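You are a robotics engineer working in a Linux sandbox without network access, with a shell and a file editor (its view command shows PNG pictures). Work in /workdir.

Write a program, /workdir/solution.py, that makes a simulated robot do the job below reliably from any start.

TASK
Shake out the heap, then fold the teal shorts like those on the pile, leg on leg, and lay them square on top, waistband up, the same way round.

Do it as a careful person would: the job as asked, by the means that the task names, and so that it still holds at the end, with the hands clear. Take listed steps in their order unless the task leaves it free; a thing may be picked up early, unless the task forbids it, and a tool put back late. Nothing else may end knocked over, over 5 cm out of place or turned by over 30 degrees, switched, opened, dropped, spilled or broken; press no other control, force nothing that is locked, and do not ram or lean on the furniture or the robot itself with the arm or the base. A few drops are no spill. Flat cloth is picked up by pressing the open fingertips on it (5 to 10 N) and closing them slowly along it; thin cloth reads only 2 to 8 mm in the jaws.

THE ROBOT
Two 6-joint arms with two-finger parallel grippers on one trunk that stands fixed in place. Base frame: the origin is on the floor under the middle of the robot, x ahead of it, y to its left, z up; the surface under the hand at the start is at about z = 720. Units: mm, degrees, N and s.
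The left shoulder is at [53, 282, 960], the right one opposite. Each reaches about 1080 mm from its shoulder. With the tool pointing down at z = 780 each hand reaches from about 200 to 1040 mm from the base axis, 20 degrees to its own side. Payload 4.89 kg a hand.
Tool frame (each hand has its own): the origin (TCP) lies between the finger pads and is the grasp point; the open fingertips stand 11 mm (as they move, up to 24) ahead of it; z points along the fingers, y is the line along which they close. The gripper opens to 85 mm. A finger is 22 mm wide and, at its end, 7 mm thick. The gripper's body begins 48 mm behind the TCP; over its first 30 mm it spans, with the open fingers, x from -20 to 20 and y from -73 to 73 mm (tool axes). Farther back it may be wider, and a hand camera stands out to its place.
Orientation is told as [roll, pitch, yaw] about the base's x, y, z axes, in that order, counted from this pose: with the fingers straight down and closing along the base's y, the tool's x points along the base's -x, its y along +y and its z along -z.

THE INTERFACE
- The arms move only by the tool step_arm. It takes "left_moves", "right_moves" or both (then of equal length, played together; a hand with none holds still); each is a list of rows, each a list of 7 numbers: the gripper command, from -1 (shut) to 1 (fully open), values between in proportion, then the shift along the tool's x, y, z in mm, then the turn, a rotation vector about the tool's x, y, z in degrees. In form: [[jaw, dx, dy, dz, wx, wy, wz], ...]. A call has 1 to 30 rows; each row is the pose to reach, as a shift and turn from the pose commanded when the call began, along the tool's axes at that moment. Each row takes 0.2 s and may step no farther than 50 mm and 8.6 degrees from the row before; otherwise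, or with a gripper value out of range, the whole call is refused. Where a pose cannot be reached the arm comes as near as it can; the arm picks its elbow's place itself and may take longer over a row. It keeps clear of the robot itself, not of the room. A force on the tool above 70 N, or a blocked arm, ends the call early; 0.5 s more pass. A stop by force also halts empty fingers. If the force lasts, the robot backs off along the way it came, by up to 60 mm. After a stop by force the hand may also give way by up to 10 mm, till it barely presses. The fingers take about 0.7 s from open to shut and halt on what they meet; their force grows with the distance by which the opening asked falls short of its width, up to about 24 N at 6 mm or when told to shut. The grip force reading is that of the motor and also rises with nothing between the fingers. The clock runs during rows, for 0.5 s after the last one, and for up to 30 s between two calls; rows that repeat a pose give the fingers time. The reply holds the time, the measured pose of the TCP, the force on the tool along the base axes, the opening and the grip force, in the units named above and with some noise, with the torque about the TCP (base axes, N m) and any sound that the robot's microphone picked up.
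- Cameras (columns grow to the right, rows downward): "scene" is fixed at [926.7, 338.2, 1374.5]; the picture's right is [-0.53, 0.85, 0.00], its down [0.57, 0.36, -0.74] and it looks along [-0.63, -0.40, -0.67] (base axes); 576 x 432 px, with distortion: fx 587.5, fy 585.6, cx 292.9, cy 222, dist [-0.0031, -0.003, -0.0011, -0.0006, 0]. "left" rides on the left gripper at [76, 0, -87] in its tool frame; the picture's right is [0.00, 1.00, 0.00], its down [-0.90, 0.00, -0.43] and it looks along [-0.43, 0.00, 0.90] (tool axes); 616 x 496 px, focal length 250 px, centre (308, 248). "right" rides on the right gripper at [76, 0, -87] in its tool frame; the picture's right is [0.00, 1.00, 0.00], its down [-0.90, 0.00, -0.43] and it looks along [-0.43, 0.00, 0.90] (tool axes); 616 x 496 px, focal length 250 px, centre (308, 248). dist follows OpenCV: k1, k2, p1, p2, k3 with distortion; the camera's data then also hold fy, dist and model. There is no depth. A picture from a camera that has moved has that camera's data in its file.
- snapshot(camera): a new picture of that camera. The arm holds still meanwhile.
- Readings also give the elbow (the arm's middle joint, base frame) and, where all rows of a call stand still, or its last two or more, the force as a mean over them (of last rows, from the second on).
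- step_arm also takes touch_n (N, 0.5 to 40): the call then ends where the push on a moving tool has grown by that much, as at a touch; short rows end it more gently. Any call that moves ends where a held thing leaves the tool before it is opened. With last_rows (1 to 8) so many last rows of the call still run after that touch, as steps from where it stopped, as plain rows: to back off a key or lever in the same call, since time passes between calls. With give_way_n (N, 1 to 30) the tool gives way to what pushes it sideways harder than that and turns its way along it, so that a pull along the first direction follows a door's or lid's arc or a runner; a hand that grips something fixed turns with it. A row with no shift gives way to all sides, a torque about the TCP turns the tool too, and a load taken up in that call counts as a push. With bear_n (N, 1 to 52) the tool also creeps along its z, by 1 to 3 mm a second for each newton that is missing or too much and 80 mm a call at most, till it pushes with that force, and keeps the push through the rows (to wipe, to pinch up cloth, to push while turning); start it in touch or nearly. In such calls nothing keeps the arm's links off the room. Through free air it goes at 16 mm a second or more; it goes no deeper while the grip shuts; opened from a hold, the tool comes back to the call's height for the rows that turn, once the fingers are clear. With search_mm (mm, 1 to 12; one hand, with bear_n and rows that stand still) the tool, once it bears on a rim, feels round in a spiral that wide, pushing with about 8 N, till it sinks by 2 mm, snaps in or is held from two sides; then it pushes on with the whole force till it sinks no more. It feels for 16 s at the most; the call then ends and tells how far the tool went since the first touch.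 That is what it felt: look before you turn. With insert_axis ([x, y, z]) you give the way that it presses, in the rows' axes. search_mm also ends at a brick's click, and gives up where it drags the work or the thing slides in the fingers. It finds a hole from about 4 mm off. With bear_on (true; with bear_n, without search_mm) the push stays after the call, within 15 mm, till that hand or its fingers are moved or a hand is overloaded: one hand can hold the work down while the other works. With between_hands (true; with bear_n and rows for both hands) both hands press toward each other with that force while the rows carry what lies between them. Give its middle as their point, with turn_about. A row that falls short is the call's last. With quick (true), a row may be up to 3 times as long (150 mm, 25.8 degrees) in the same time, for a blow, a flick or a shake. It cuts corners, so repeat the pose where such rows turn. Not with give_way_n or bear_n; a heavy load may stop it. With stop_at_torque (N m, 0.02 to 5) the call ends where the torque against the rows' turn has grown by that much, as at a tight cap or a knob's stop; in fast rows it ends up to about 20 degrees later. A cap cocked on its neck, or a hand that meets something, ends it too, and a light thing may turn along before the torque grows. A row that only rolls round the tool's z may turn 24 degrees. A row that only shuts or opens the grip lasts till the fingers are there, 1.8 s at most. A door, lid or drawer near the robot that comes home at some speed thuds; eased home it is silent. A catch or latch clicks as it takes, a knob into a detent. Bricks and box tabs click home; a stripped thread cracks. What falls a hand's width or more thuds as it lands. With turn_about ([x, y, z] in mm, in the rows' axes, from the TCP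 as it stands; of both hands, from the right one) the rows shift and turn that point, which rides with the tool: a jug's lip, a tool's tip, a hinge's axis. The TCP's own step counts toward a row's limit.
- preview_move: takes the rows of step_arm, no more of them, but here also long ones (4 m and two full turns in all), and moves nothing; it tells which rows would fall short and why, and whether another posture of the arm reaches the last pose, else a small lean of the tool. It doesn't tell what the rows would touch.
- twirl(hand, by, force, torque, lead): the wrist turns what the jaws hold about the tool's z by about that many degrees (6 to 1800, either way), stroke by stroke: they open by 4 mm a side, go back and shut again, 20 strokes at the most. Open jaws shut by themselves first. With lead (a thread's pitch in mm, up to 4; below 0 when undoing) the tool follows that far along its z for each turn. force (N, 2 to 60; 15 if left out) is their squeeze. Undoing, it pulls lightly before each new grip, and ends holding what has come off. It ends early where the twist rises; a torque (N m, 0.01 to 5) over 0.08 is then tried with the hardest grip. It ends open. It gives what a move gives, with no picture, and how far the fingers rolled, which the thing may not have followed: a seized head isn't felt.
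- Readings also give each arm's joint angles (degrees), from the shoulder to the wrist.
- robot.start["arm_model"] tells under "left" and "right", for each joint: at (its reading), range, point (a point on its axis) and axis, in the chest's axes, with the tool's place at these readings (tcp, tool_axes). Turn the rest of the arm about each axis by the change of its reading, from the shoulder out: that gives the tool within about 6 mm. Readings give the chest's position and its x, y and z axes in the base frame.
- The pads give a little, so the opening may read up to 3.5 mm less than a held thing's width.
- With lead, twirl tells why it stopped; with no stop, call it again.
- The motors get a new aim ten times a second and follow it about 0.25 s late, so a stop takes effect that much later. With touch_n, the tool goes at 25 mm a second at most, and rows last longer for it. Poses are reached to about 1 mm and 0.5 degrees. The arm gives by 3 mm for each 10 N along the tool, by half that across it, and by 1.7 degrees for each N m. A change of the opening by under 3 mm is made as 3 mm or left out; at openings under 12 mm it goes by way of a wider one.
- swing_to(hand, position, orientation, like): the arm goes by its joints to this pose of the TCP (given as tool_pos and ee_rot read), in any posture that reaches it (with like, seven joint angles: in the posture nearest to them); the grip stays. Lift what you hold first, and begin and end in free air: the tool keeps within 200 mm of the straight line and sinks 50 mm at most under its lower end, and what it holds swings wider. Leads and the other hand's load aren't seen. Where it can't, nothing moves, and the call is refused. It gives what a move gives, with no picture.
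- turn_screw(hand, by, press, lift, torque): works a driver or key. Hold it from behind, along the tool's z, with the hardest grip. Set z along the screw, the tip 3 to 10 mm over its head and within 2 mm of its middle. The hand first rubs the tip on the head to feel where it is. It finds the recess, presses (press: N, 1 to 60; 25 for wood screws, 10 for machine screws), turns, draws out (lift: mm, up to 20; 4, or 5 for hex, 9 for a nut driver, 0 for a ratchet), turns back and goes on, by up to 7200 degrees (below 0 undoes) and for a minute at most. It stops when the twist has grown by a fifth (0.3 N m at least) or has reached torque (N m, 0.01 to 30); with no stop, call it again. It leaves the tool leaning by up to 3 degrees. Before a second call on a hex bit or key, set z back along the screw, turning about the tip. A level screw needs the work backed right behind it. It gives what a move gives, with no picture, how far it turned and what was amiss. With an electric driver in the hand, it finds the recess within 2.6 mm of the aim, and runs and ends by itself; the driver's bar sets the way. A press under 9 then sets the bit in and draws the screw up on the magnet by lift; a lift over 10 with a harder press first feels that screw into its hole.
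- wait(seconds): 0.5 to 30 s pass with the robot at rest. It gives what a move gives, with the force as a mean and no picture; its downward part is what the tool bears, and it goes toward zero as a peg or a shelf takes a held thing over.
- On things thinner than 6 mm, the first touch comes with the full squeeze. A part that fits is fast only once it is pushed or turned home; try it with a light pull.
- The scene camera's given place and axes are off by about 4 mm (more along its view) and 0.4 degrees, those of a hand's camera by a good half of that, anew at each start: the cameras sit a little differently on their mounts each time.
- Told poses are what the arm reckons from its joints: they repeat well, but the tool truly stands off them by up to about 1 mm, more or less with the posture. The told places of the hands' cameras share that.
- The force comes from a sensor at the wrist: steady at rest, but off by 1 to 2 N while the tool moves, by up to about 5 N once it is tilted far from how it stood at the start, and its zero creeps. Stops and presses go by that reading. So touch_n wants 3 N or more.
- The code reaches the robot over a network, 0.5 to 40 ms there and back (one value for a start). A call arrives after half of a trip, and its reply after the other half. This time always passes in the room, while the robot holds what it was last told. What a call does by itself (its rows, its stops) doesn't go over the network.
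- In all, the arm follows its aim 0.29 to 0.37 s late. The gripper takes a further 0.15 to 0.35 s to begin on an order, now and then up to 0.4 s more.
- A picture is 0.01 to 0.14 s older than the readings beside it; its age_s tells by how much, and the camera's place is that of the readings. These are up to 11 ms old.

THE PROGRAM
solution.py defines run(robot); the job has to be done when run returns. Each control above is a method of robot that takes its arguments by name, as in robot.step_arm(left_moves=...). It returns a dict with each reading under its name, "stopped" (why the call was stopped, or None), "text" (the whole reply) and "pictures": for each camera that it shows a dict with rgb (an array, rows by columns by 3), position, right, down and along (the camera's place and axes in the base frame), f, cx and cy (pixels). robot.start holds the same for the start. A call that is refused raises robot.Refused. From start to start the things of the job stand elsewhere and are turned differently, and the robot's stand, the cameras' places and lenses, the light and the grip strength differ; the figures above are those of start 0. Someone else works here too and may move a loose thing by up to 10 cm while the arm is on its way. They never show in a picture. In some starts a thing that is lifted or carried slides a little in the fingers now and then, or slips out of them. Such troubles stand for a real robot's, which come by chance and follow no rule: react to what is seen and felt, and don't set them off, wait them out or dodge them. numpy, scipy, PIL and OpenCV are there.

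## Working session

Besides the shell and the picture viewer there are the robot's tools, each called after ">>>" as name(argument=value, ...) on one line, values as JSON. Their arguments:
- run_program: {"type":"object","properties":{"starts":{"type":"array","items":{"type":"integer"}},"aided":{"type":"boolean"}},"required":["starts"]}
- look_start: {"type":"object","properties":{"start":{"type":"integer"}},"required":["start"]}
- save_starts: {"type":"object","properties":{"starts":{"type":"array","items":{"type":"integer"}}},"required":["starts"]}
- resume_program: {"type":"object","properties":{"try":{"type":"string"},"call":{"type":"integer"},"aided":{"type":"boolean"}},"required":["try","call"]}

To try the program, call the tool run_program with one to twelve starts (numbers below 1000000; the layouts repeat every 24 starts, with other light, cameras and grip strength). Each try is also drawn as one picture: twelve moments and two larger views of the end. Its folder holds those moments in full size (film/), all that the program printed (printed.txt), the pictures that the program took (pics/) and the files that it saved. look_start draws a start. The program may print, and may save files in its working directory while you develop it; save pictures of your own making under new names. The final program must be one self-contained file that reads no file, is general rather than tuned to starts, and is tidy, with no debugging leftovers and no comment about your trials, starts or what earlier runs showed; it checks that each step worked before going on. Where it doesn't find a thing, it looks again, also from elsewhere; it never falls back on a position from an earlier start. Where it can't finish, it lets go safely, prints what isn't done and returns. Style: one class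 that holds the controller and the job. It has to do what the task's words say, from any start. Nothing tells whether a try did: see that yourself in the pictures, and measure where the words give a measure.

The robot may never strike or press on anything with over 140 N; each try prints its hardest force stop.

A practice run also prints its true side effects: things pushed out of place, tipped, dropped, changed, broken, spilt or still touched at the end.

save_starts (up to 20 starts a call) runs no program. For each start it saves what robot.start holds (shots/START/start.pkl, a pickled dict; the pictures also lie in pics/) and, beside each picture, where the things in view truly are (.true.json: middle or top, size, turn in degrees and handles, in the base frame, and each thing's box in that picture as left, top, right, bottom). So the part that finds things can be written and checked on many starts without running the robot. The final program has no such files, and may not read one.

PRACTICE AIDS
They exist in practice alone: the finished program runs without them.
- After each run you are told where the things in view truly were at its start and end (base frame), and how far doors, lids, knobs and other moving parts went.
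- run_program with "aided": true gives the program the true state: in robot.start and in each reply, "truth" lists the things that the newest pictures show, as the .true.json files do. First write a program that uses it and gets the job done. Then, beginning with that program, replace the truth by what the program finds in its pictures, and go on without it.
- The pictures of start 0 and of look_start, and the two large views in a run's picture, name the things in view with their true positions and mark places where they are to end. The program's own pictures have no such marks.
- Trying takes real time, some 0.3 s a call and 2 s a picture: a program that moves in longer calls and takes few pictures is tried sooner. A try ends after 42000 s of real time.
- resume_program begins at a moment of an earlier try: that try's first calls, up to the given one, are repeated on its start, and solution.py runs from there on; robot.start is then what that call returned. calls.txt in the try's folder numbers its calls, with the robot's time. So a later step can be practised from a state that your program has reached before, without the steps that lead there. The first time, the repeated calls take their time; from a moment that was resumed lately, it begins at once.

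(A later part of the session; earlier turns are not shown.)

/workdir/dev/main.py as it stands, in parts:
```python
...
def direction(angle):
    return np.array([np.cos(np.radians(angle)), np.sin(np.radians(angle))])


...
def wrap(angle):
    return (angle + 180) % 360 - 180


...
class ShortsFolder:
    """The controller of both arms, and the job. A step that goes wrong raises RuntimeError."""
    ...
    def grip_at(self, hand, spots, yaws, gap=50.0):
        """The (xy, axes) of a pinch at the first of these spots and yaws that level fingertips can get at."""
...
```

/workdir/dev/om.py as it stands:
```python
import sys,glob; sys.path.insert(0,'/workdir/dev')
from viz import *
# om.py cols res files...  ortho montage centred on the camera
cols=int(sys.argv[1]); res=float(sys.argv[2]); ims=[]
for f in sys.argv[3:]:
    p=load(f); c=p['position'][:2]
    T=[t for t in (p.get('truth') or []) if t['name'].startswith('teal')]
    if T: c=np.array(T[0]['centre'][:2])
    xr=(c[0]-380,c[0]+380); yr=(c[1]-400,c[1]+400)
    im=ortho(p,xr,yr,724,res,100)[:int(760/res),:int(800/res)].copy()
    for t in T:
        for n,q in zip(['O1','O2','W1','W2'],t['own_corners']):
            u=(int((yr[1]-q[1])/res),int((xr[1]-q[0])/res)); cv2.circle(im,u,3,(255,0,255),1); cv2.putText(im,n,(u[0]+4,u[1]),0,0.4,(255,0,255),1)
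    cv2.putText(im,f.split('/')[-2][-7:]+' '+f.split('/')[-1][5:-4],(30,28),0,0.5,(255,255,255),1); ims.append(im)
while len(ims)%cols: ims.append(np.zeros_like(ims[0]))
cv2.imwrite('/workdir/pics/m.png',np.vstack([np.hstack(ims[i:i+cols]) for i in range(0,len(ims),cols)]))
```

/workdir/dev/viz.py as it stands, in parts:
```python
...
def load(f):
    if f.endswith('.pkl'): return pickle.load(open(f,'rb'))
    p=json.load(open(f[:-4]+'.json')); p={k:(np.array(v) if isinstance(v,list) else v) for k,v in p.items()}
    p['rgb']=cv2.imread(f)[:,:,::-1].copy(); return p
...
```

View /workdir/pics/m.png

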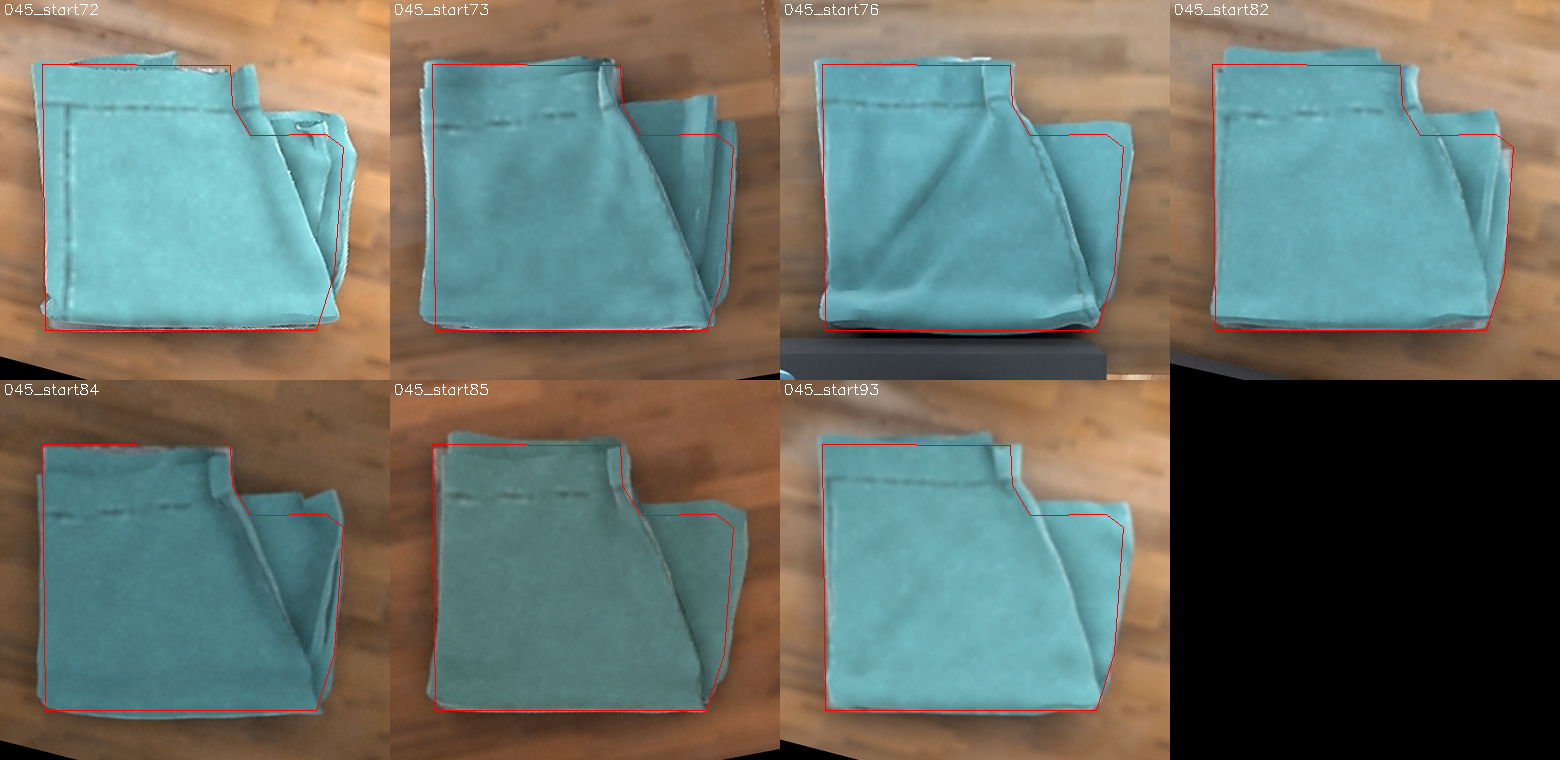

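```bash
cd /workdir && sed -n 1,36p runs/045_start92/log.txt | cut -c1-260; python3 dev/om.py 3 2.0 runs/045_start92/snap_0[5-8]*; ls runs/045_start92 | head -20; sed -n 1,30p runs/045_start92/calls.txt | cut -c1-200
```

```text
  snap 1 t=3.4 truth [[565, 150, 721], [454, 163, 721], [415, 54, 725], [546, 5, 723]] 0.18 837.0
  snap 2 t=3.4 truth [[565, 150, 721], [454, 163, 721], [415, 54, 725], [546, 5, 723]] 0.18 837.0
  snap 3 t=5.3 truth [[565, 150, 721], [454, 163, 721], [415, 54, 725], [546, 5, 723]] 0.18 837.0
  snap 4 t=5.3 truth [[565, 150, 721], [454, 163, 721], [415, 54, 725], [546, 5, 723]] 0.18 837.0
0.0-5.3 survey () -> [538, 122]
  STATE {'near': 160.0, 'far': 911.0, 'left_edge': 625.6306620209059, 'pile': ([226.5, -136.6], -7.0), 'bench': [826.0, 201.4]}
  snap 5 t=8.8 truth [[565, 150, 721], [454, 163, 721], [415, 54, 725], [546, 5, 723]] 0.18 837.0
5.3-18.7 pick_up (left, [538, 122]) -> None w (3.60, 85)
22.6-26.4 shake ((left), 4) -> None w (3.60, 85)
18.7-32.5 shake_and_trail (left) -> None
  snap 6 t=35.2 truth [[671, 258, 721], [658, 566, 722], [682, 290, 725], [780, 192, 729]] 0.25 904.0
32.5-35.2 far_tip (left) -> ([787, 194], -57)
  bear l [782, 203, 747] F[0, 1, 6] w3.1
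41.0-47.7 pinch_tips ({left:([787, 194], -57)}) -> None
52.2-56.0 shake ((left), 4) -> None w (2.70, 85)
47.7-62.3 shake_and_trail (left) -> None
  snap 7 t=65.0 truth [[759, 140, 735], [872, -34, 723], [554, 269, 722], [677, 525, 886]] 0.45 905.0
62.3-65.0 far_tip (left) -> ([867, -41], -78)
  !! pinch_tips stopped in row 9 (right hand): the force on the tool passed its limit at 172 N (the readings are from after the stop); the commanded pose is now the measured one
65.0-67.6 pinch_tips RAISED stopped in row 9 (right hand): the force on the tool passed its limit at 172 N (the readings are from after the stop); the commanded pose is now the measured one
73.7-77.4 shake ((left), 4) -> None w (2.70, 85)
67.6-83.5 shake_and_trail (left) -> None
  snap 8 t=86.3 truth [[754, 141, 731], [856, -41, 724], [542, 275, 723], [678, 525, 890]] 0.45 908.0
83.5-86.3 far_tip (left) -> ([850, -49], -80)
  !! pinch_tips stopped in row 9 (right hand): the force on the tool passed its limit at 132 N (the readings are from after the stop); the commanded pose is now the measured one
86.3-88.9 pinch_tips RAISED stopped in row 9 (right hand): the force on the tool passed its limit at 132 N (the readings are from after the stop); the commanded pose is now the measured one
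94.8-98.6 shake ((left), 4) -> None w (2.70, 85)
88.9-104.7 shake_and_trail (left) -> None
  snap 9 t=107.4 truth [[761, 142, 728], [855, -43, 725], [541, 275, 723], [679, 525, 890]] 0.45 908.0
104.7-107.4 far_tip (left) -> ([851, -49], -76)
  !! pinch_tips stopped in row 1 (right hand): the force on the tool changed by as much as was asked; the commanded pose now lies on the row's line, as far along as the tool got
107.4-110.7 pinch_tips RAISED something is in the fingers' way
116.8-120.5 shake ((left), 4) -> None w (2.70, 85)
110.7-126.7 shake_and_trail (left) -> None
  snap 10 t=129.4 truth [[759, 137, 727], [837, -51, 725], [529, 281, 724], [679, 525, 890]] 0.45 908.0
126.7-129.4 far_tip (left) -> ([831, -58], -80)
calls.txt
film
film.png
log.txt
pics
printed.txt
snap_01_survey_left.pkl
snap_02_survey_right.pkl
snap_03_survey_left.pkl
snap_04_survey_right.pkl
snap_05_pick_up_left.pkl
snap_06_far_tip_right.pkl
snap_07_far_tip_right.pkl
snap_08_far_tip_right.pkl
snap_09_far_tip_right.pkl
snap_10_far_tip_right.pkl
snap_11__left.pkl
snap_12__right.pkl
snap_13_far_tip_right.pkl
snap_14__left.pkl
1 3.4 s step_arm
2 3.4 s snapshot
3 3.4 s snapshot
4 5.3 s step_arm
5 5.3 s snapshot
6 5.4 s snapshot
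7 8.8 s step_arm
8 8.8 s snapshot
9 11.2 s step_arm
10 16.9 s step_arm
11 18.7 s step_arm
12 22.6 s step_arm
13 26.4 s step_arm
14 32.5 s step_arm
15 35.2 s step_arm
16 35.2 s snapshot
17 37.8 s step_arm
18 39.7 s step_arm
19 41.0 s step_arm
20 43.5 s step_arm
21 45.6 s step_arm
22 47.7 s step_arm
23 52.2 s step_arm
24 56.0 s step_arm
25 62.3 s step_arm
26 65.0 s step_arm
27 65.0 s snapshot
28 67.6 s step_arm
29 73.7 s step_arm
30 77.4 s step_arm
```

View /workdir/pics/m.png

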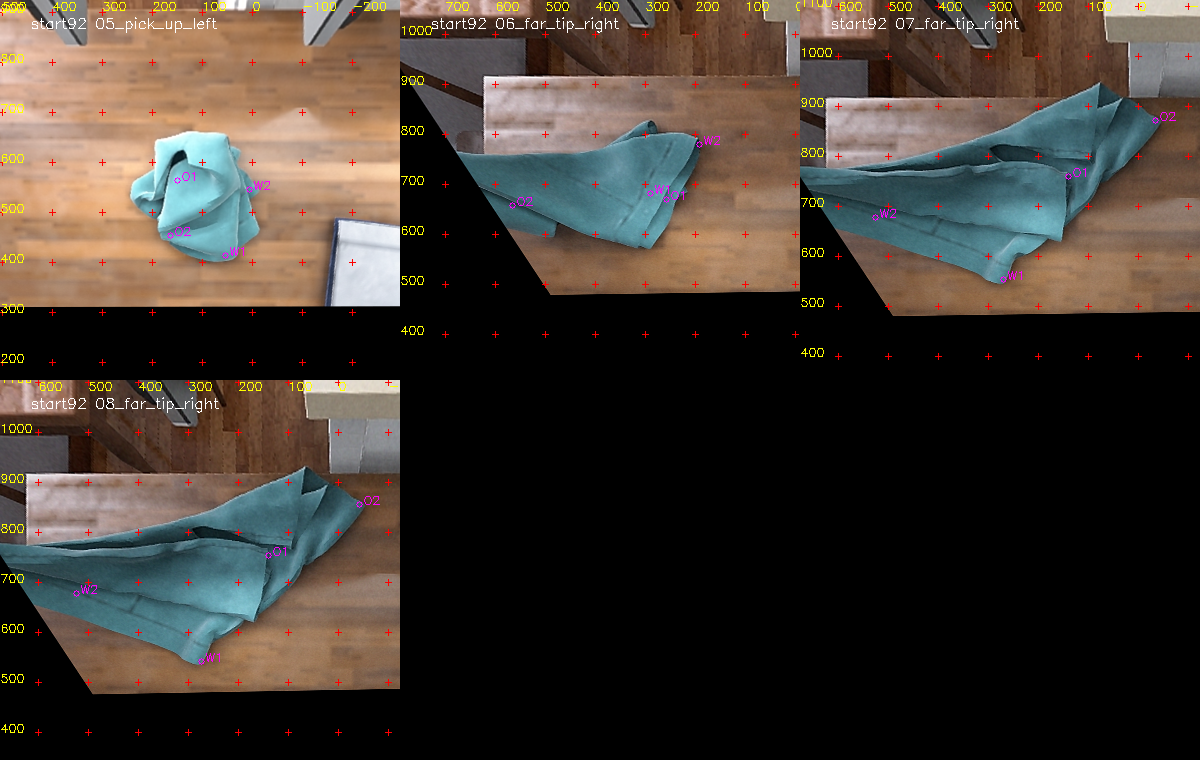

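```bash
cd /workdir && cat dev/viz.py | head -40; python3 - <<'EOF'
import sys; sys.path.insert(0,'dev')
from viz import *
import glob
fs=[glob.glob(f'runs/045_start92/snap_{n:02d}*')[0] for n in (2,4,7,12)]
ims=[]
for f in fs:
    p=load(f); print(f,np.round(p['position'])); ims.append(p['rgb'][:,:,::-1])
cv2.imwrite('pics/m.png',np.vstack([np.hstack(ims[:2]),np.hstack(ims[2:])]))
EOF
ls runs/045_start92/film; cat runs/045_start92/printed.txt | head
```

```text
import numpy as np, cv2, pickle, json
def load(f):
    if f.endswith('.pkl'): return pickle.load(open(f,'rb'))
    p=json.load(open(f[:-4]+'.json')); p={k:(np.array(v) if isinstance(v,list) else v) for k,v in p.items()}
    p['rgb']=cv2.imread(f)[:,:,::-1].copy(); return p
def proj(p,P):
    d=P-p['position']; z=d@p['along']; x=d@p['right']/z; y=d@p['down']/z
    if 'dist' in p:
        k1,k2,p1,p2,k3=p['dist']; r2=x*x+y*y; k=1+k1*r2+k2*r2**2+k3*r2**3
        x,y=x*k+2*p1*x*y+p2*(r2+2*x*x),y*k+p1*(r2+2*y*y)+2*p2*x*y
    return np.stack([p['cx']+p['f']*x,p['cy']+p.get('fy',p['f'])*y],-1)
def ortho(p,xr,yr,z,res=1.0,grid=100):
    """up = +x, left = +y (as seen from above, robot at bottom)"""
    xs=np.arange(xr[1],xr[0],-res); ys=np.arange(yr[1],yr[0],-res)
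    P=np.stack([*np.meshgrid(xs,ys,indexing='ij'),np.full((len(xs),len(ys)),z)],-1)
    uv=proj(p,P).astype(np.float32)
    im=cv2.remap(p['rgb'],uv[...,0],uv[...,1],cv2.INTER_CUBIC)[:,:,::-1].copy()
    if grid:
        for x in np.arange(np.ceil(xr[0]/grid)*grid,xr[1],grid):
            for y in np.arange(np.ceil(yr[0]/grid)*grid,yr[1],grid):
                cv2.drawMarker(im,(int((yr[1]-y)/res),int((xr[1]-x)/res)),(0,0,255),cv2.MARKER_CROSS,6)
            cv2.putText(im,str(int(x)),(0,int((xr[1]-x)/res)),0,0.4,(0,255,255),1)
        for y in np.arange(np.ceil(yr[0]/grid)*grid,yr[1],grid): cv2.putText(im,str(int(y)),(int((yr[1]-y)/res),10),0,0.4,(0,255,255),1)
    return im
runs/045_start92/snap_02_survey_right.pkl [ 372. -298. 1319.]
runs/045_start92/snap_04_survey_right.pkl [ 512. -188. 1319.]
runs/045_start92/snap_07_far_tip_right.pkl [ 607.   16. 1192.]
runs/045_start92/snap_12__right.pkl [ 299. -294. 1218.]
00_0s.png
01_23s.png
02_44s.png
03_74s.png
04_95s.png
05_127s.png
06_149s.png
07_193s.png
08_231s.png
09_290s.png
10_344s.png
11_422s.png
Trying again: a hand would come too near to the furniture
EXC time cap
```

View /workdir/pics/m.png

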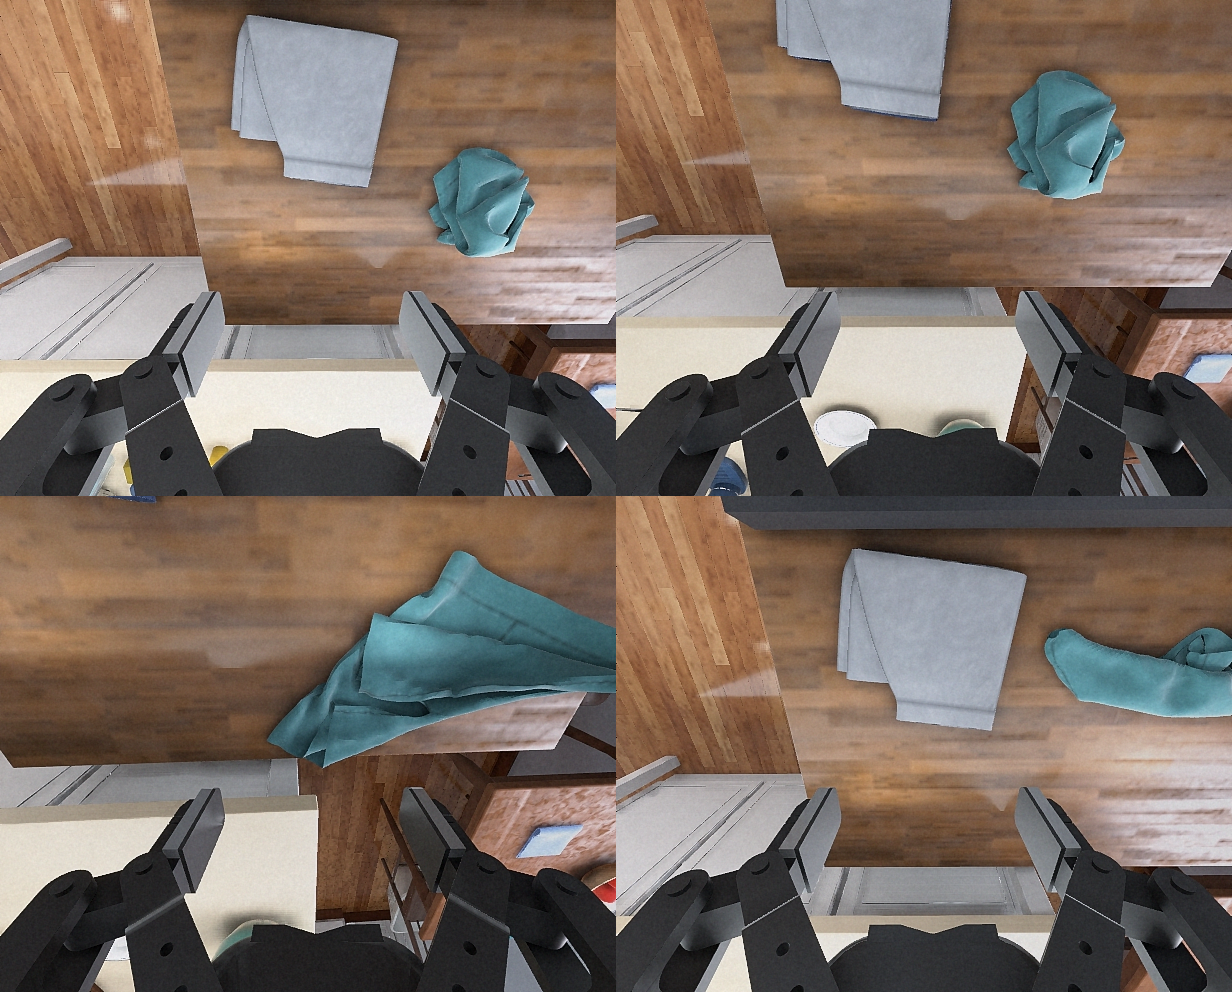

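```bash
cd /workdir && python3 - <<'EOF'
import sys; sys.path.insert(0,'dev')
from viz import *
import glob
def tri(obs):
    A=[];b=[]
    for n,(u,v) in obs.items():
        p=load(glob.glob(f'runs/045_start92/snap_{n:02d}*')[0]); d=p['along']+(u-p['cx'])/p['f']*p['right']+(v-p['cy'])/p['f']*p['down']
        k=d[0]/d[2]; A.append([1,-k]); b.append(p['position'][0]-k*p['position'][2])
    x=np.linalg.lstsq(np.array(A),np.array(b),rcond=None); return x[0].round(),x[1]
print('top',tri({2:(308,371),4:(308,327),12:(308,436),7:(290,313)}))
print('low',tri({2:(308,359),4:(308,316),12:(308,419),7:(290,300)}))
print('table',tri({2:(308,324),4:(308,287),12:(308,371),7:(240,263)}))
EOF
python3 - <<'EOF'
import sys; sys.path.insert(0,'/workdir/dev')
import main as M, numpy as np
j=M.ShortsFolder.__new__(M.ShortsFolder); j.near,j.far,j.left_edge=160,911,625; j.pile=(np.array([226.5,-136.6]),-7.)
for tip,a in (((867,-41),-78),((850,-49),-80),((851,-49),-76),((831,-58),-80)):
    yaw=M.wrap(a+90); xy,ax=j.grip_at('right',[np.array(tip)-i*M.direction(a) for i in (10,22,35)],yaw+np.array([0,20,-20,40,-40]))
    print(xy.round(),ax.round(2).tolist())
EOF
```

```text
top (array([901., 901.]), array([11.32664196]))
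low (array([905., 863.]), array([0.54667246]))
table (array([916., 726.]), array([5.81149406]))
[865. -31.] [[-0.98, -0.21, 0.05], [-0.21, 0.98, 0.01], [-0.05, 0.0, -1.0]]
[848. -39.] [[-0.98, -0.17, 0.0], [-0.17, 0.98, 0.0], [0.0, 0.0, -1.0]]
[849. -39.] [[-0.97, -0.24, 0.0], [-0.24, 0.97, 0.0], [0.0, 0.0, -1.0]]
[829. -48.] [[-0.98, -0.17, 0.0], [-0.17, 0.98, 0.0], [0.0, 0.0, -1.0]]
```

```bash
cd /workdir && sed -n 60,100p runs/045_start92/log.txt | cut -c1-220; echo; sed -n 66,112p runs/045_start75/log.txt | cut -c1-220; python3 dev/om.py 4 2.0 runs/045_start92/snap_{14,16,18,20}_*left* runs/045_start75/snap_{19,21,23,25}_*left*  runs/045_start94/snap_{20,22,24}_*left* runs/045_start92/snap_27*left*
```

```text
159.1-211.0 shake_out (None, <(16610, 2)>) -> None
  snap 14 t=214.3 truth [[331, -86, 724], [332, 529, 733], [742, 336, 725], [694, -18, 742]] 0.73 770.0
  snap 15 t=214.3 truth [[331, -86, 724], [332, 529, 733], [742, 336, 725], [694, -18, 742]] 0.73 770.0
214.3-214.3 find_waist (<(43929, 2)>) -> (-7.53, {left:[741, 323], right:[695, -25]})
  bear l [730, 307, 747] F[-2, 0, 7] w4.0 r [688, -7, 748] F[0, 2, 8] w4.8
227.9-227.9 shift_bench_for_folding () -> None
230.6-232.8 shake ((left, right)) -> None w (3.10, 3.60)
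  swing took 4.00
227.9-242.8 swing_down (201, 90, 315, 460, 366, 821) -> None
214.3-242.8 lay_by_waist (-7.53, {left:[741, 323], right:[695, -25]}) -> None
  snap 16 t=246.6 truth [[389, -66, 732], [369, 395, 743], [843, 393, 727], [842, 25, 733]] 0.83 753.0
  snap 17 t=246.6 truth [[389, -66, 732], [369, 395, 743], [843, 393, 727], [842, 25, 733]] 0.83 753.0
  fit FLAT ([843, 197], -0.82, 73)
246.6-246.6 find_waist (<(49757, 2)>) -> (0.21, {left:[837, 382], right:[838, 22]})
  bear l [826, 370, 748] F[-1, -1, 8] w3.1 r [827, 33, 748] F[0, 3, 9] w4.8
258.3-258.3 shift_bench_for_folding () -> None
261.1-263.5 shake ((left, right)) -> None w (2.70, 4.40)
  swing took 3.10
258.3-271.7 swing_down (201, 90, 324, 460, 366, 821) -> None
246.6-271.7 lay_by_waist (0.21, {left:[837, 382], right:[838, 22]}) -> None
  snap 18 t=275.4 truth [[397, -78, 736], [383, 382, 743], [851, 388, 722], [848, 29, 742]] 0.85 753.0
  snap 19 t=275.4 truth [[397, -78, 736], [383, 382, 743], [851, 388, 722], [848, 29, 742]] 0.85 753.0
  fit FLAT ([856, 196], -0.55, 80)
275.4-275.4 find_waist (<(50290, 2)>) -> (0.39, {left:[846, 381], right:[849, 24]})
  !! lay_by_waist stopped in row 1 (left hand): the force on the tool changed by as much as was asked; the commanded pose now lies on the row's line, as far along as the tool got
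275.4-281.7 lay_by_waist RAISED a hand would come too near to the furniture
281.7-290.1 let_go () -> None
  snap 20 t=293.0 truth [[397, -78, 736], [383, 382, 743], [854, 390, 722], [849, 28, 741]] 0.85 753.0
  snap 21 t=293.0 truth [[397, -78, 736], [383, 382, 743], [854, 390, 722], [849, 28, 741]] 0.85 753.0
  fit FLAT ([856, 195], -0.56, 79)
293.0-293.0 find_waist (<(50356, 2)>) -> (0.52, {left:[846, 380], right:[849, 24]})
  bear l [400, -78, 746] F[3, 0, 8] w2.7
294.7-302.3 pinch_tips ({left:([393, -86], -131)}) -> None
306.8-310.7 shake ((left), 4) -> None w (2.70, 85)
302.3-316.8 shake_and_trail (left) -> None
  snap 22 t=319.5 truth [[686, 525, 890], [697, -121, 729], [624, -7, 740], [899, 204, 734]] 0.54 898.0
316.8-319.5 far_tip (left) -> ([707, -120], -60)
  bear r [702, -110, 746] F[-2, 2, 6] w3.1
319.5-327.5 pinch_tips ({right:([707, -120], -60)}) -> None
332.7-334.6 shake ((left, right), 3, (100, 0, -105)) -> None w (2.70, 3.10)
336.1-338.5 shake ((left, right)) -> None w (2.70, 3.10)

240.3-242.9 far_tip (left) -> ([657, 45], -99)
  bear r [660, 56, 747] F[1, 3, 8] w3.5
242.9-249.4 pinch_tips ({right:([657, 45], -99)}) -> None
254.0-256.9 shake ((left, right), 3, (100, 0, -105)) -> None w (3.10, 3.10)
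259.2-262.1 shake ((left, right)) -> None w (3.10, 3.10)
  swing took 3.80
256.9-271.8 swing_down (338, 0, 570, 450, 775, 325) -> None
249.4-271.8 lay_by_ends (570) -> None
183.8-271.8 shake_out ([406, 286]) -> None
  snap 19 t=275.1 truth [[337, 642, 732], [286, 36, 736], [749, 140, 734], [733, 506, 745]] 0.73 760.0
  snap 20 t=275.1 truth [[337, 642, 732], [286, 36, 736], [749, 140, 734], [733, 506, 745]] 0.73 760.0
275.1-275.1 find_waist (<(43669, 2)>) -> (1.96, {left:[733, 503], right:[746, 139]})
  bear l [724, 486, 748] F[-1, 2, 9] w9.8 r [735, 154, 747] F[0, 1, 8] w4.3
286.7-286.7 shift_bench_for_folding () -> None
290.2-292.2 shake ((left, right)) -> None w (7.40, 4.30)
  swing took 3.20
286.7-301.1 swing_down (245, 90, 329, 460, 410, 865) -> None
275.1-301.1 lay_by_waist (1.96, {left:[733, 503], right:[746, 139]}) -> None
  snap 21 t=304.3 truth [[415, 516, 734], [417, -19, 736], [885, 60, 728], [890, 428, 739]] 0.88 757.0
  snap 22 t=304.3 truth [[415, 516, 734], [417, -19, 736], [885, 60, 728], [890, 428, 739]] 0.88 757.0
  fit FLAT ([887, 246], 0.39, 41)
304.3-304.3 find_waist (<(53419, 2)>) -> (-2.24, {left:[896, 428], right:[882, 66]})
  !! lay_by_waist stopped in row 1 (left hand): the force on the tool changed by as much as was asked; the commanded pose now lies on the row's line, as far along as the tool got
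  bear l [883, 419, 748] F[-1, -2, 11] w9.8 r [873, 76, 748] F[-2, 0, 9] w9.8
314.0-314.0 shift_bench_for_folding () -> None
316.6-318.6 shake ((left, right)) -> None w (2.70, 9.40)
  swing took 3.90
314.0-327.9 swing_down (245, 90, 327, 460, 410, 865) -> None
304.3-327.9 lay_by_waist (-2.24, {left:[896, 428], right:[882, 66]}) -> None
  snap 23 t=331.1 truth [[412, 508, 734], [425, -7, 743], [891, 60, 732], [883, 416, 740]] 0.87 755.0
  snap 24 t=331.1 truth [[412, 508, 734], [425, -7, 743], [891, 60, 732], [883, 416, 740]] 0.87 755.0
  fit FLAT ([886, 246], 1.88, 55)
331.1-331.1 find_waist (<(52960, 2)>) -> (-0.41, {left:[892, 423], right:[890, 65]})
  !! lay_by_waist stopped in row 1 (right hand): the force on the tool changed by as much as was asked; the commanded pose now lies on the row's line, as far along as the tool got
331.1-337.0 lay_by_waist RAISED a hand would come too near to the furniture
337.0-345.0 let_go () -> None
  snap 25 t=348.0 truth [[412, 508, 734], [425, -7, 743], [889, 59, 732], [885, 418, 736]] 0.88 754.0
  snap 26 t=348.0 truth [[412, 508, 734], [425, -7, 743], [889, 59, 732], [885, 418, 736]] 0.88 754.0
  fit FLAT ([886, 245], 1.83, 55)
348.0-348.0 find_waist (<(53033, 2)>) -> (-0.79, {left:[893, 426], right:[888, 64]})
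  bear l [437, -10, 747] F[0, 0, 7] w4.3
349.3-360.4 pinch_tips ({left:([428, -15], -136)}) -> None
365.0-368.8 shake ((left), 4) -> None w (2.30, 85)
360.4-375.2 shake_and_trail (left) -> None
  snap 27 t=377.8 truth [[623, 11, 734], [720, 652, 901], [636, 293, 727], [811, 60, 737]] 0.41 902.0
375.2-377.8 far_tip (left) -> ([624, 10], -108)
  bear r [628, 19, 747] F[1, 1, 8] w3.9
```

View /workdir/pics/m.png

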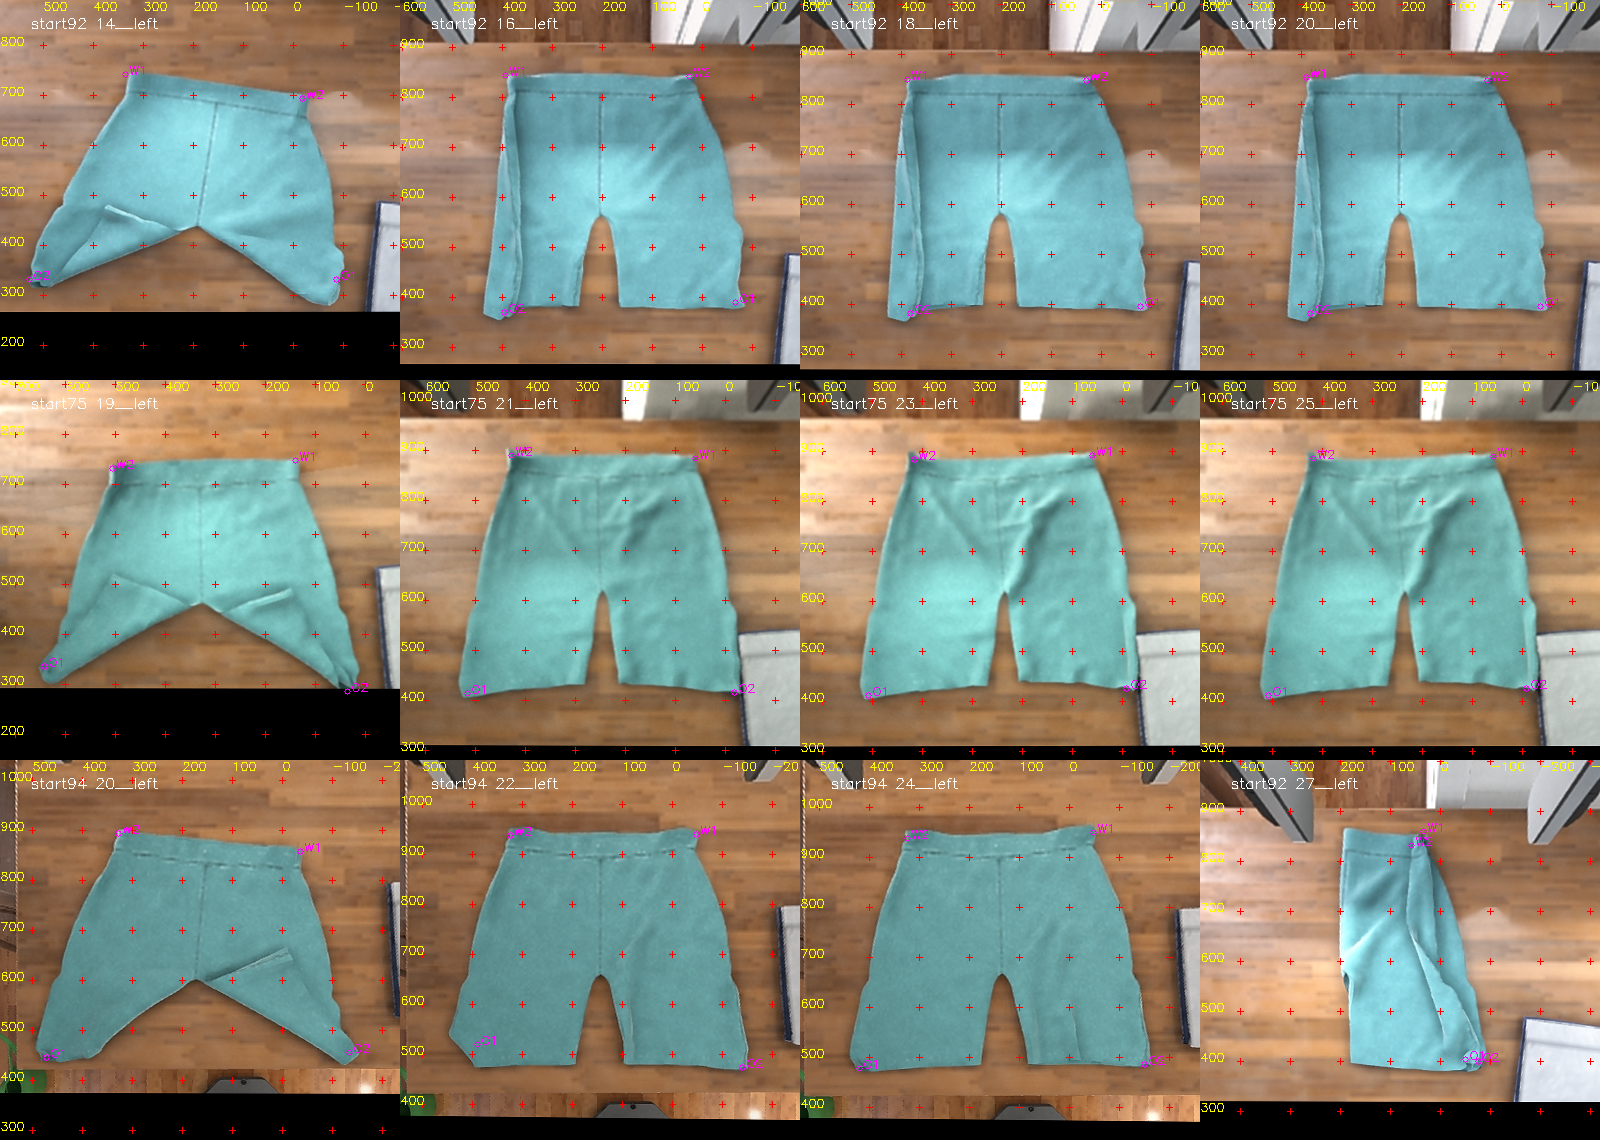

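```bash
cd /workdir && python3 - <<'EOF'
import pickle,glob
for d in sorted(glob.glob('runs/045_*')):
    fs=sorted(glob.glob(d+'/snap_*neatly*'))
    if fs:
        p=pickle.load(open(fs[0],'rb'))
        for t in p['truth']:
            if 'teal' in t['name'] or 'grey' in t['name']: print(d[9:],{k:v for k,v in t.items() if k not in('box','own_corners')})
EOF
grep -n "!!\|plan_fold\|fit FLAT\|STATE" runs/045_start82/log.txt runs/045_start94/log.txt runs/045_start72/log.txt runs/045_start90/log.txt| grep -v "as much as was asked" | cut -c10-330 | head -40
```

```text
start72 {'name': 'teal shorts', 'centre': [407.0, -232.0, 763.0], 'corners': [[273.0, -131.0, 778.0], [338.0, -412.0, 778.0], [534.0, -365.0, 760.0], [499.0, -59.0, 768.0]], 'top_z': 794.0, 'lies_open': 0.31, 'neck': [508.0, -95.0, 773.0]}
start72 {'name': 'folded grey shorts', 'centre': [417.0, -249.0, 744.0], 'size': [317.0, 278.0, 16.0], 'yaw': -74.0, 'tilt': 0, 'foot_top_z': [736.0, 752.0]}
start73 {'name': 'teal shorts', 'centre': [594.0, -387.0, 763.0], 'corners': [[460.0, -516.0, 776.0], [673.0, -551.0, 774.0], [752.0, -276.0, 764.0], [502.0, -243.0, 776.0]], 'top_z': 789.0, 'lies_open': 0.31, 'neck': [750.0, -295.0, 769.0]}
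start73 {'name': 'folded grey shorts', 'centre': [599.0, -413.0, 744.0], 'size': [317.0, 278.0, 16.0], 'yaw': -98.0, 'tilt': 0, 'foot_top_z': [736.0, 752.0]}
start76 {'name': 'teal shorts', 'centre': [299.0, -415.0, 763.0], 'corners': [[194.0, -283.0, 771.0], [180.0, -549.0, 762.0], [380.0, -585.0, 768.0], [442.0, -274.0, 767.0]], 'top_z': 794.0, 'lies_open': 0.31, 'neck': [442.0, -281.0, 775.0]}
start76 {'name': 'folded grey shorts', 'centre': [309.0, -432.0, 744.0], 'size': [317.0, 278.0, 16.0], 'yaw': -89.0, 'tilt': 0, 'foot_top_z': [736.0, 752.0]}
start82 {'name': 'teal shorts', 'centre': [356.0, -240.0, 762.0], 'corners': [[213.0, -142.0, 776.0], [281.0, -403.0, 767.0], [477.0, -361.0, 761.0], [476.0, -87.0, 765.0]], 'top_z': 791.0, 'lies_open': 0.31, 'neck': [481.0, -106.0, 770.0]}
start82 {'name': 'folded grey shorts', 'centre': [366.0, -259.0, 744.0], 'size': [317.0, 278.0, 16.0], 'yaw': -76.0, 'tilt': 0, 'foot_top_z': [736.0, 752.0]}
start84 {'name': 'teal shorts', 'centre': [439.0, -678.0, 763.0], 'corners': [[306.0, -582.0, 782.0], [380.0, -850.0, 755.0], [574.0, -804.0, 765.0], [548.0, -520.0, 767.0]], 'top_z': 792.0, 'lies_open': 0.3, 'neck': [550.0, -529.0, 772.0]}
start84 {'name': 'folded grey shorts', 'centre': [463.0, -694.0, 744.0], 'size': [317.0, 278.0, 16.0], 'yaw': -75.0, 'tilt': 0, 'foot_top_z': [736.0, 752.0]}
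start85 {'name': 'teal shorts', 'centre': [460.0, -473.0, 763.0], 'corners': [[321.0, -578.0, 773.0], [505.0, -651.0, 761.0], [631.0, -381.0, 764.0], [376.0, -323.0, 774.0]], 'top_z': 790.0, 'lies_open': 0.3, 'neck': [631.0, -389.0, 770.0]}
start85 {'name': 'folded grey shorts', 'centre': [468.0, -489.0, 744.0], 'size': [317.0, 278.0, 16.0], 'yaw': -100.0, 'tilt': 0, 'foot_top_z': [736.0, 752.0]}
start93 {'name': 'teal shorts', 'centre': [459.0, -277.0, 763.0], 'corners': [[320.0, -187.0, 780.0], [388.0, -445.0, 760.0], [574.0, -420.0, 762.0], [564.0, -110.0, 764.0]], 'top_z': 789.0, 'lies_open': 0.3, 'neck': [565.0, -122.0, 780.0]}
start93 {'name': 'folded grey shorts', 'centre': [470.0, -293.0, 744.0], 'size': [317.0, 278.0, 16.0], 'yaw': -75.0, 'tilt': 0, 'foot_top_z': [736.0, 752.0]}
start82/log.txt:6:  STATE {'near': 160.0, 'far': 903.0, 'left_edge': 677.6993464052288, 'pile': ([204.1, -142.3], 13.0), 'bench': [818.0, 258.5]}
start82/log.txt:38:  fit FLAT ([832, 261], -1.84, 14)
start82/log.txt:39:122.1-122.1 plan_fold (<(55895, 2)>, -1.84) -> None
start82/log.txt:44:138.9-138.9 plan_fold (<(54789, 2)>, -1.84) -> (left, {left:[789, 444], right:[346, 483]}, lean18 yaw28 lead0)
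start82/log.txt:45:  !! fold_leg_on_leg None right hand out of reach, approached as far as the arm can: row 22 (row 22: the arm would meet the other arm; short by 32.0 mm and 2.0 degrees)
start82/log.txt:52:  fit FLAT ([813, 269], 4.41, 148)
start82/log.txt:79:  fit FLAT ([832, 256], -0.53, 17)
start82/log.txt:80:246.9-246.9 plan_fold (<(56813, 2)>, -0.53) -> (left, {left:[811, 443], right:[371, 535]}, lean31 yaw54 lead0)
start82/log.txt:97:  !! pick_up None left hand out of reach, approached as far as the arm can: row 20 (row 20: the arm would meet the other arm; short by 40.0 mm and 0.0 degrees)
start82/log.txt:105:  !! pick_up None left hand out of reach, approached as far as the arm can: row 11 (row 11: the arm would meet the other arm; short by 31.0 mm and 0.0 degrees)
start82/log.txt:113:  !! pick_up stopped in row 12 (right hand): the force on the tool passed its limit at 92 N (the readings are from after the stop) (hand on the other arm); the commanded pose is now the measured one left hand out of reach, approached as far as the arm can: row 11 (row 11: the arm would meet the other
start82/log.txt:119:  !! pick_up stopped in row 12 (right hand): the force on the tool passed its limit at 92 N (the readings are from after the stop) (hand on the other arm); the commanded pose is now the measured one left hand out of reach, approached as far as the arm can: row 11 (row 11: the arm would meet the other
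start82/log.txt:125:  !! pick_up None left hand out of reach, approached as far as the arm can: row 10 (row 10: the arm would meet the other arm; short by 9.0 mm and 0.0 degrees)
start82/log.txt:133:  !! pick_up None left hand out of reach, approached as far as the arm can: row 11 (row 11: the arm would meet the other arm; short by 17.0 mm and 0.0 degrees)
start82/log.txt:135:  !! pick_up None left hand out of reach, approached as far as the arm can: row 1 (row 1: the arm would meet the other arm; short by 41.0 mm and 1.0 degrees)
start82/log.txt:143:  !! pick_up None left hand out of reach, approached as far as the arm can: row 11 (row 11: the arm would meet the other arm; short by 26.0 mm and 0.0 degrees)
start82/log.txt:145:  !! pick_up None left hand out of reach, approached as far as the arm can: row 1 (row 1: the arm would meet the other arm; short by 34.0 mm and 0.0 degrees)
start82/log.txt:156:    r = f(*a, **k); log(f'{t0:.1f}-{spy.t:.1f}', name, '' if name in ('find_pile', 'measure_table') else a, '->', (r and (r[0], r[1], _plan(r))) if name == 'plan_fold' else job.pile if name == 'find_pile' and r else r, *(['PILE', job.pile] if name == 'lies_neatly' else []), *(['w', [job.reading[h + '
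start82/log.txt:161:    r = f(*a, **k); log(f'{t0:.1f}-{spy.t:.1f}', name, '' if name in ('find_pile', 'measure_table') else a, '->', (r and (r[0], r[1], _plan(r))) if name == 'plan_fold' else job.pile if name == 'find_pile' and r else r, *(['PILE', job.pile] if name == 'lies_neatly' else []), *(['w', [job.reading[h + '
start82/log.txt:185:    r = f(*a, **k); log(f'{t0:.1f}-{spy.t:.1f}', name, '' if name in ('find_pile', 'measure_table') else a, '->', (r and (r[0], r[1], _plan(r))) if name == 'plan_fold' else job.pile if name == 'find_pile' and r else r, *(['PILE', job.pile] if name == 'lies_neatly' else []), *(['w', [job.reading[h + '
start94/log.txt:6:  STATE {'near': 413.0, 'far': 1207.0, 'left_edge': 528.437894736842, 'pile': ([511.9, -227.6], 3.0), 'bench': [928.0, 142.4]}
start94/log.txt:56:  fit FLAT ([943, 135], 0.77, 14)
start94/log.txt:57:189.3-189.3 plan_fold (<(56138, 2)>, 0.77) -> (left, {left:[920, 318], right:[496, 413]}, lean24 yaw1 lead0)
start94/log.txt:61:  !! fold_leg_on_leg None right hand out of reach, approached as far as the arm can: row 5 (row 5: the arm would meet the other arm; short by 14.0 mm and 2.0 degrees)
start94/log.txt:71:  fit FLAT ([1082, 233], -3.84, 374)
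start94/log.txt:104:  fit FLAT ([944, 141], -0.61, 42)
start94/log.txt:115:  fit FLAT ([948, 142], 0.95, 18)
start94/log.txt:116:372.0-372.0 plan_fold (<(55311, 2)>, 0.95) -> (left, {left:[925, 319], right:[500, 420]}, lean30 yaw1 lead0)
start94/log.txt:120:  !! fold_leg_on_leg None right hand out of reach, approached as far as the arm can: row 6 (row 6: the arm would meet the other arm; short by 15.0 mm and 2.0 degrees)
start94/log.txt:129:  fit FLAT ([1058, -38], -7.06, 364)
start94/log.txt:144:    r = f(*a, **k); log(f'{t0:.1f}-{spy.t:.1f}', name, '' if name in ('find_pile', 'measure_table') else a, '->', (r and (r[0], r[1], _plan(r))) if name == 'plan_fold' else job.pile if name == 'find_pile' and r else r, *(['PILE', job.pile] if name == 'lies_neatly' else []), *(['w', [job.reading[h + '
start94/log.txt:149:    r = f(*a, **k); log(f'{t0:.1f}-{spy.t:.1f}', name, '' if name in ('find_pile', 'measure_table') else a, '->', (r and (r[0], r[1], _plan(r))) if name == 'plan_fold' else job.pile if name == 'find_pile' and r else r, *(['PILE', job.pile] if name == 'lies_neatly' else []), *(['w', [job.reading[h + '
start72/log.txt:6:  STATE {'near': 160.0, 'far': 951.0, 'left_edge': 682.4885993485342, 'pile': ([252.4, -139.1], 15.0), 'bench': [850.0, 270.6]}
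start72/log.txt:38:  fit FLAT ([867, 272], 2.01, 23)
start72/log.txt:39:123.1-123.1 plan_fold (<(55459, 2)>, 2.01) -> (left, {left:[841, 452], right:[413, 526]}, lean31 yaw57 lead0)
start72/log.txt:66:  !! pick_up None left hand out of reach, approached as far as the arm can: row 20 (row 20: the arm would meet the other arm; short by 42.0 mm and 0.0 degrees)
start72/log.txt:74:  !! pick_up stopped in row 12 (right hand): the force on the tool passed its limit at 80 N (the readings are from after the stop) (hand on the other arm); the commanded pose is now the measured one left hand out of reach, approached as far as the arm can: row 11 (row 11: the arm would meet the other 
start72/log.txt:80:  !! pick_up stopped in row 12 (right hand): the force on the tool passed its limit at 78 N (the readings are from after the stop) (hand on the other arm); the commanded pose is now the measured one left hand out of reach, approached as far as the arm can: row 11 (row 11: the arm would meet the other 
start72/log.txt:86:  !! pick_up stopped in row 12 (right hand): the force on the tool passed its limit at 79 N (the readings are from after the stop) (hand on the other arm); the commanded pose is now the measured one left hand out of reach, approached as far as the arm can: row 11 (row 11: the arm would meet the other 
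start72/log.txt:92:  !! pick_up stopped in row 12 (left hand): the force on the tool passed its limit at 86 N (the readings are from after the stop) (hand on the other arm); the commanded pose is now the measured one left hand out of reach, approached as far as the arm can: row 11 (row 11: the arm would meet the other a
```

```bash
cd /workdir && python3 dev/half.py 1.6 runs/045_start72/snap_{12,14,16}_*left* runs/045_start73/snap_{15,17}_*left* runs/045_start79/snap_{17,19}_*left* runs/045_start84/snap_{12,14}_*left* runs/045_start93/snap_{12,14,23,25}_*left* runs/045_start76/snap_12_*left* runs/045_start85/snap_15_*left* runs/045_start82/snap_21_*left*; cat dev/half.py; grep -h "smooth_edge\|turned_edge" runs/045_start{72,73,79,84,93}/log.txt | cut -c1-200
```

```text
import sys,glob,re; sys.path.insert(0,'/workdir/dev')
from viz import *
# half.py res rundirs : last left picture, upright, round the cloth
res=float(sys.argv[1]); ims=[]
for d in sys.argv[2:]:
    f=d if d.endswith('.pkl') else sorted(glob.glob(d+'/snap_*left.pkl'))[-1]; p=load(f); T=[t for t in p['truth'] if t['name'].startswith('teal')][0]; c=T['centre']
    im=ortho(p,(c[0]-280,c[0]+280),(c[1]-190,c[1]+190),728,res,0)[:int(560/res),:int(380/res)].copy()
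    for q in T['own_corners']: cv2.circle(im,(int((c[1]+190-q[1])/res),int((c[0]+280-q[0])/res)),2,(255,0,255),1)
    cv2.putText(im,f.split('/')[1]+f" top{T['top_z']:.0f}",(3,14),0,0.45,(255,255,255),1); ims.append(im)
cols=min(len(ims),int(1600/ims[0].shape[1]))
while len(ims)%cols: ims.append(np.zeros_like(ims[0]))
cv2.imwrite('/workdir/pics/m.png',np.vstack([np.hstack(ims[i:i+cols]) for i in range(0,len(ims),cols)]))
156.4-156.4 turned_edge (<pic>, [860, 282], 2.91) -> 240
156.4-167.4 smooth_edge ([860, 282], 2.91, 240) -> None
170.7-170.7 turned_edge (<pic>, [861, 280], 2.53) -> 240
170.7-181.7 smooth_edge ([861, 280], 2.53, 240) -> None
185.0-185.0 turned_edge (<pic>, [878, 241], -2.69) -> None
214.5-214.5 turned_edge (<pic>, [891, 107], -0.38) -> 240
214.5-225.4 smooth_edge ([891, 107], -0.38, 240) -> None
228.6-228.6 turned_edge (<pic>, [892, 104], 0.29) -> None
240.6-240.6 turned_edge (<pic>, [879, 77], -1.24) -> 345
240.6-251.4 smooth_edge ([879, 77], -1.24, 345) -> None
159.0-159.0 turned_edge (<pic>, [868, -122], -0.54) -> 240
159.0-170.0 smooth_edge ([868, -122], -0.54, 240) -> None
173.3-173.3 turned_edge (<pic>, [869, -125], -0.58) -> None
155.4-155.4 turned_edge (<pic>, [870, 233], -0.87) -> 345
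  !! smooth_edge stopped in row 3 (right hand): the force on the tool changed by as much as was asked; the commanded pose now lies on the row's line, as far along as the tool got
155.4-165.9 smooth_edge ([870, 233], -0.87, 345) -> None
324.0-324.0 turned_edge (<pic>, [882, 223], -4.28) -> 345
  !! smooth_edge stopped in row 2 (right hand): the force on the tool changed by as much as was asked; the commanded pose now lies on the row's line, as far along as the tool got
324.0-332.5 smooth_edge ([882, 223], -4.28, 345) -> None
335.9-335.9 turned_edge (<pic>, [882, 221], -3.83) -> None
```

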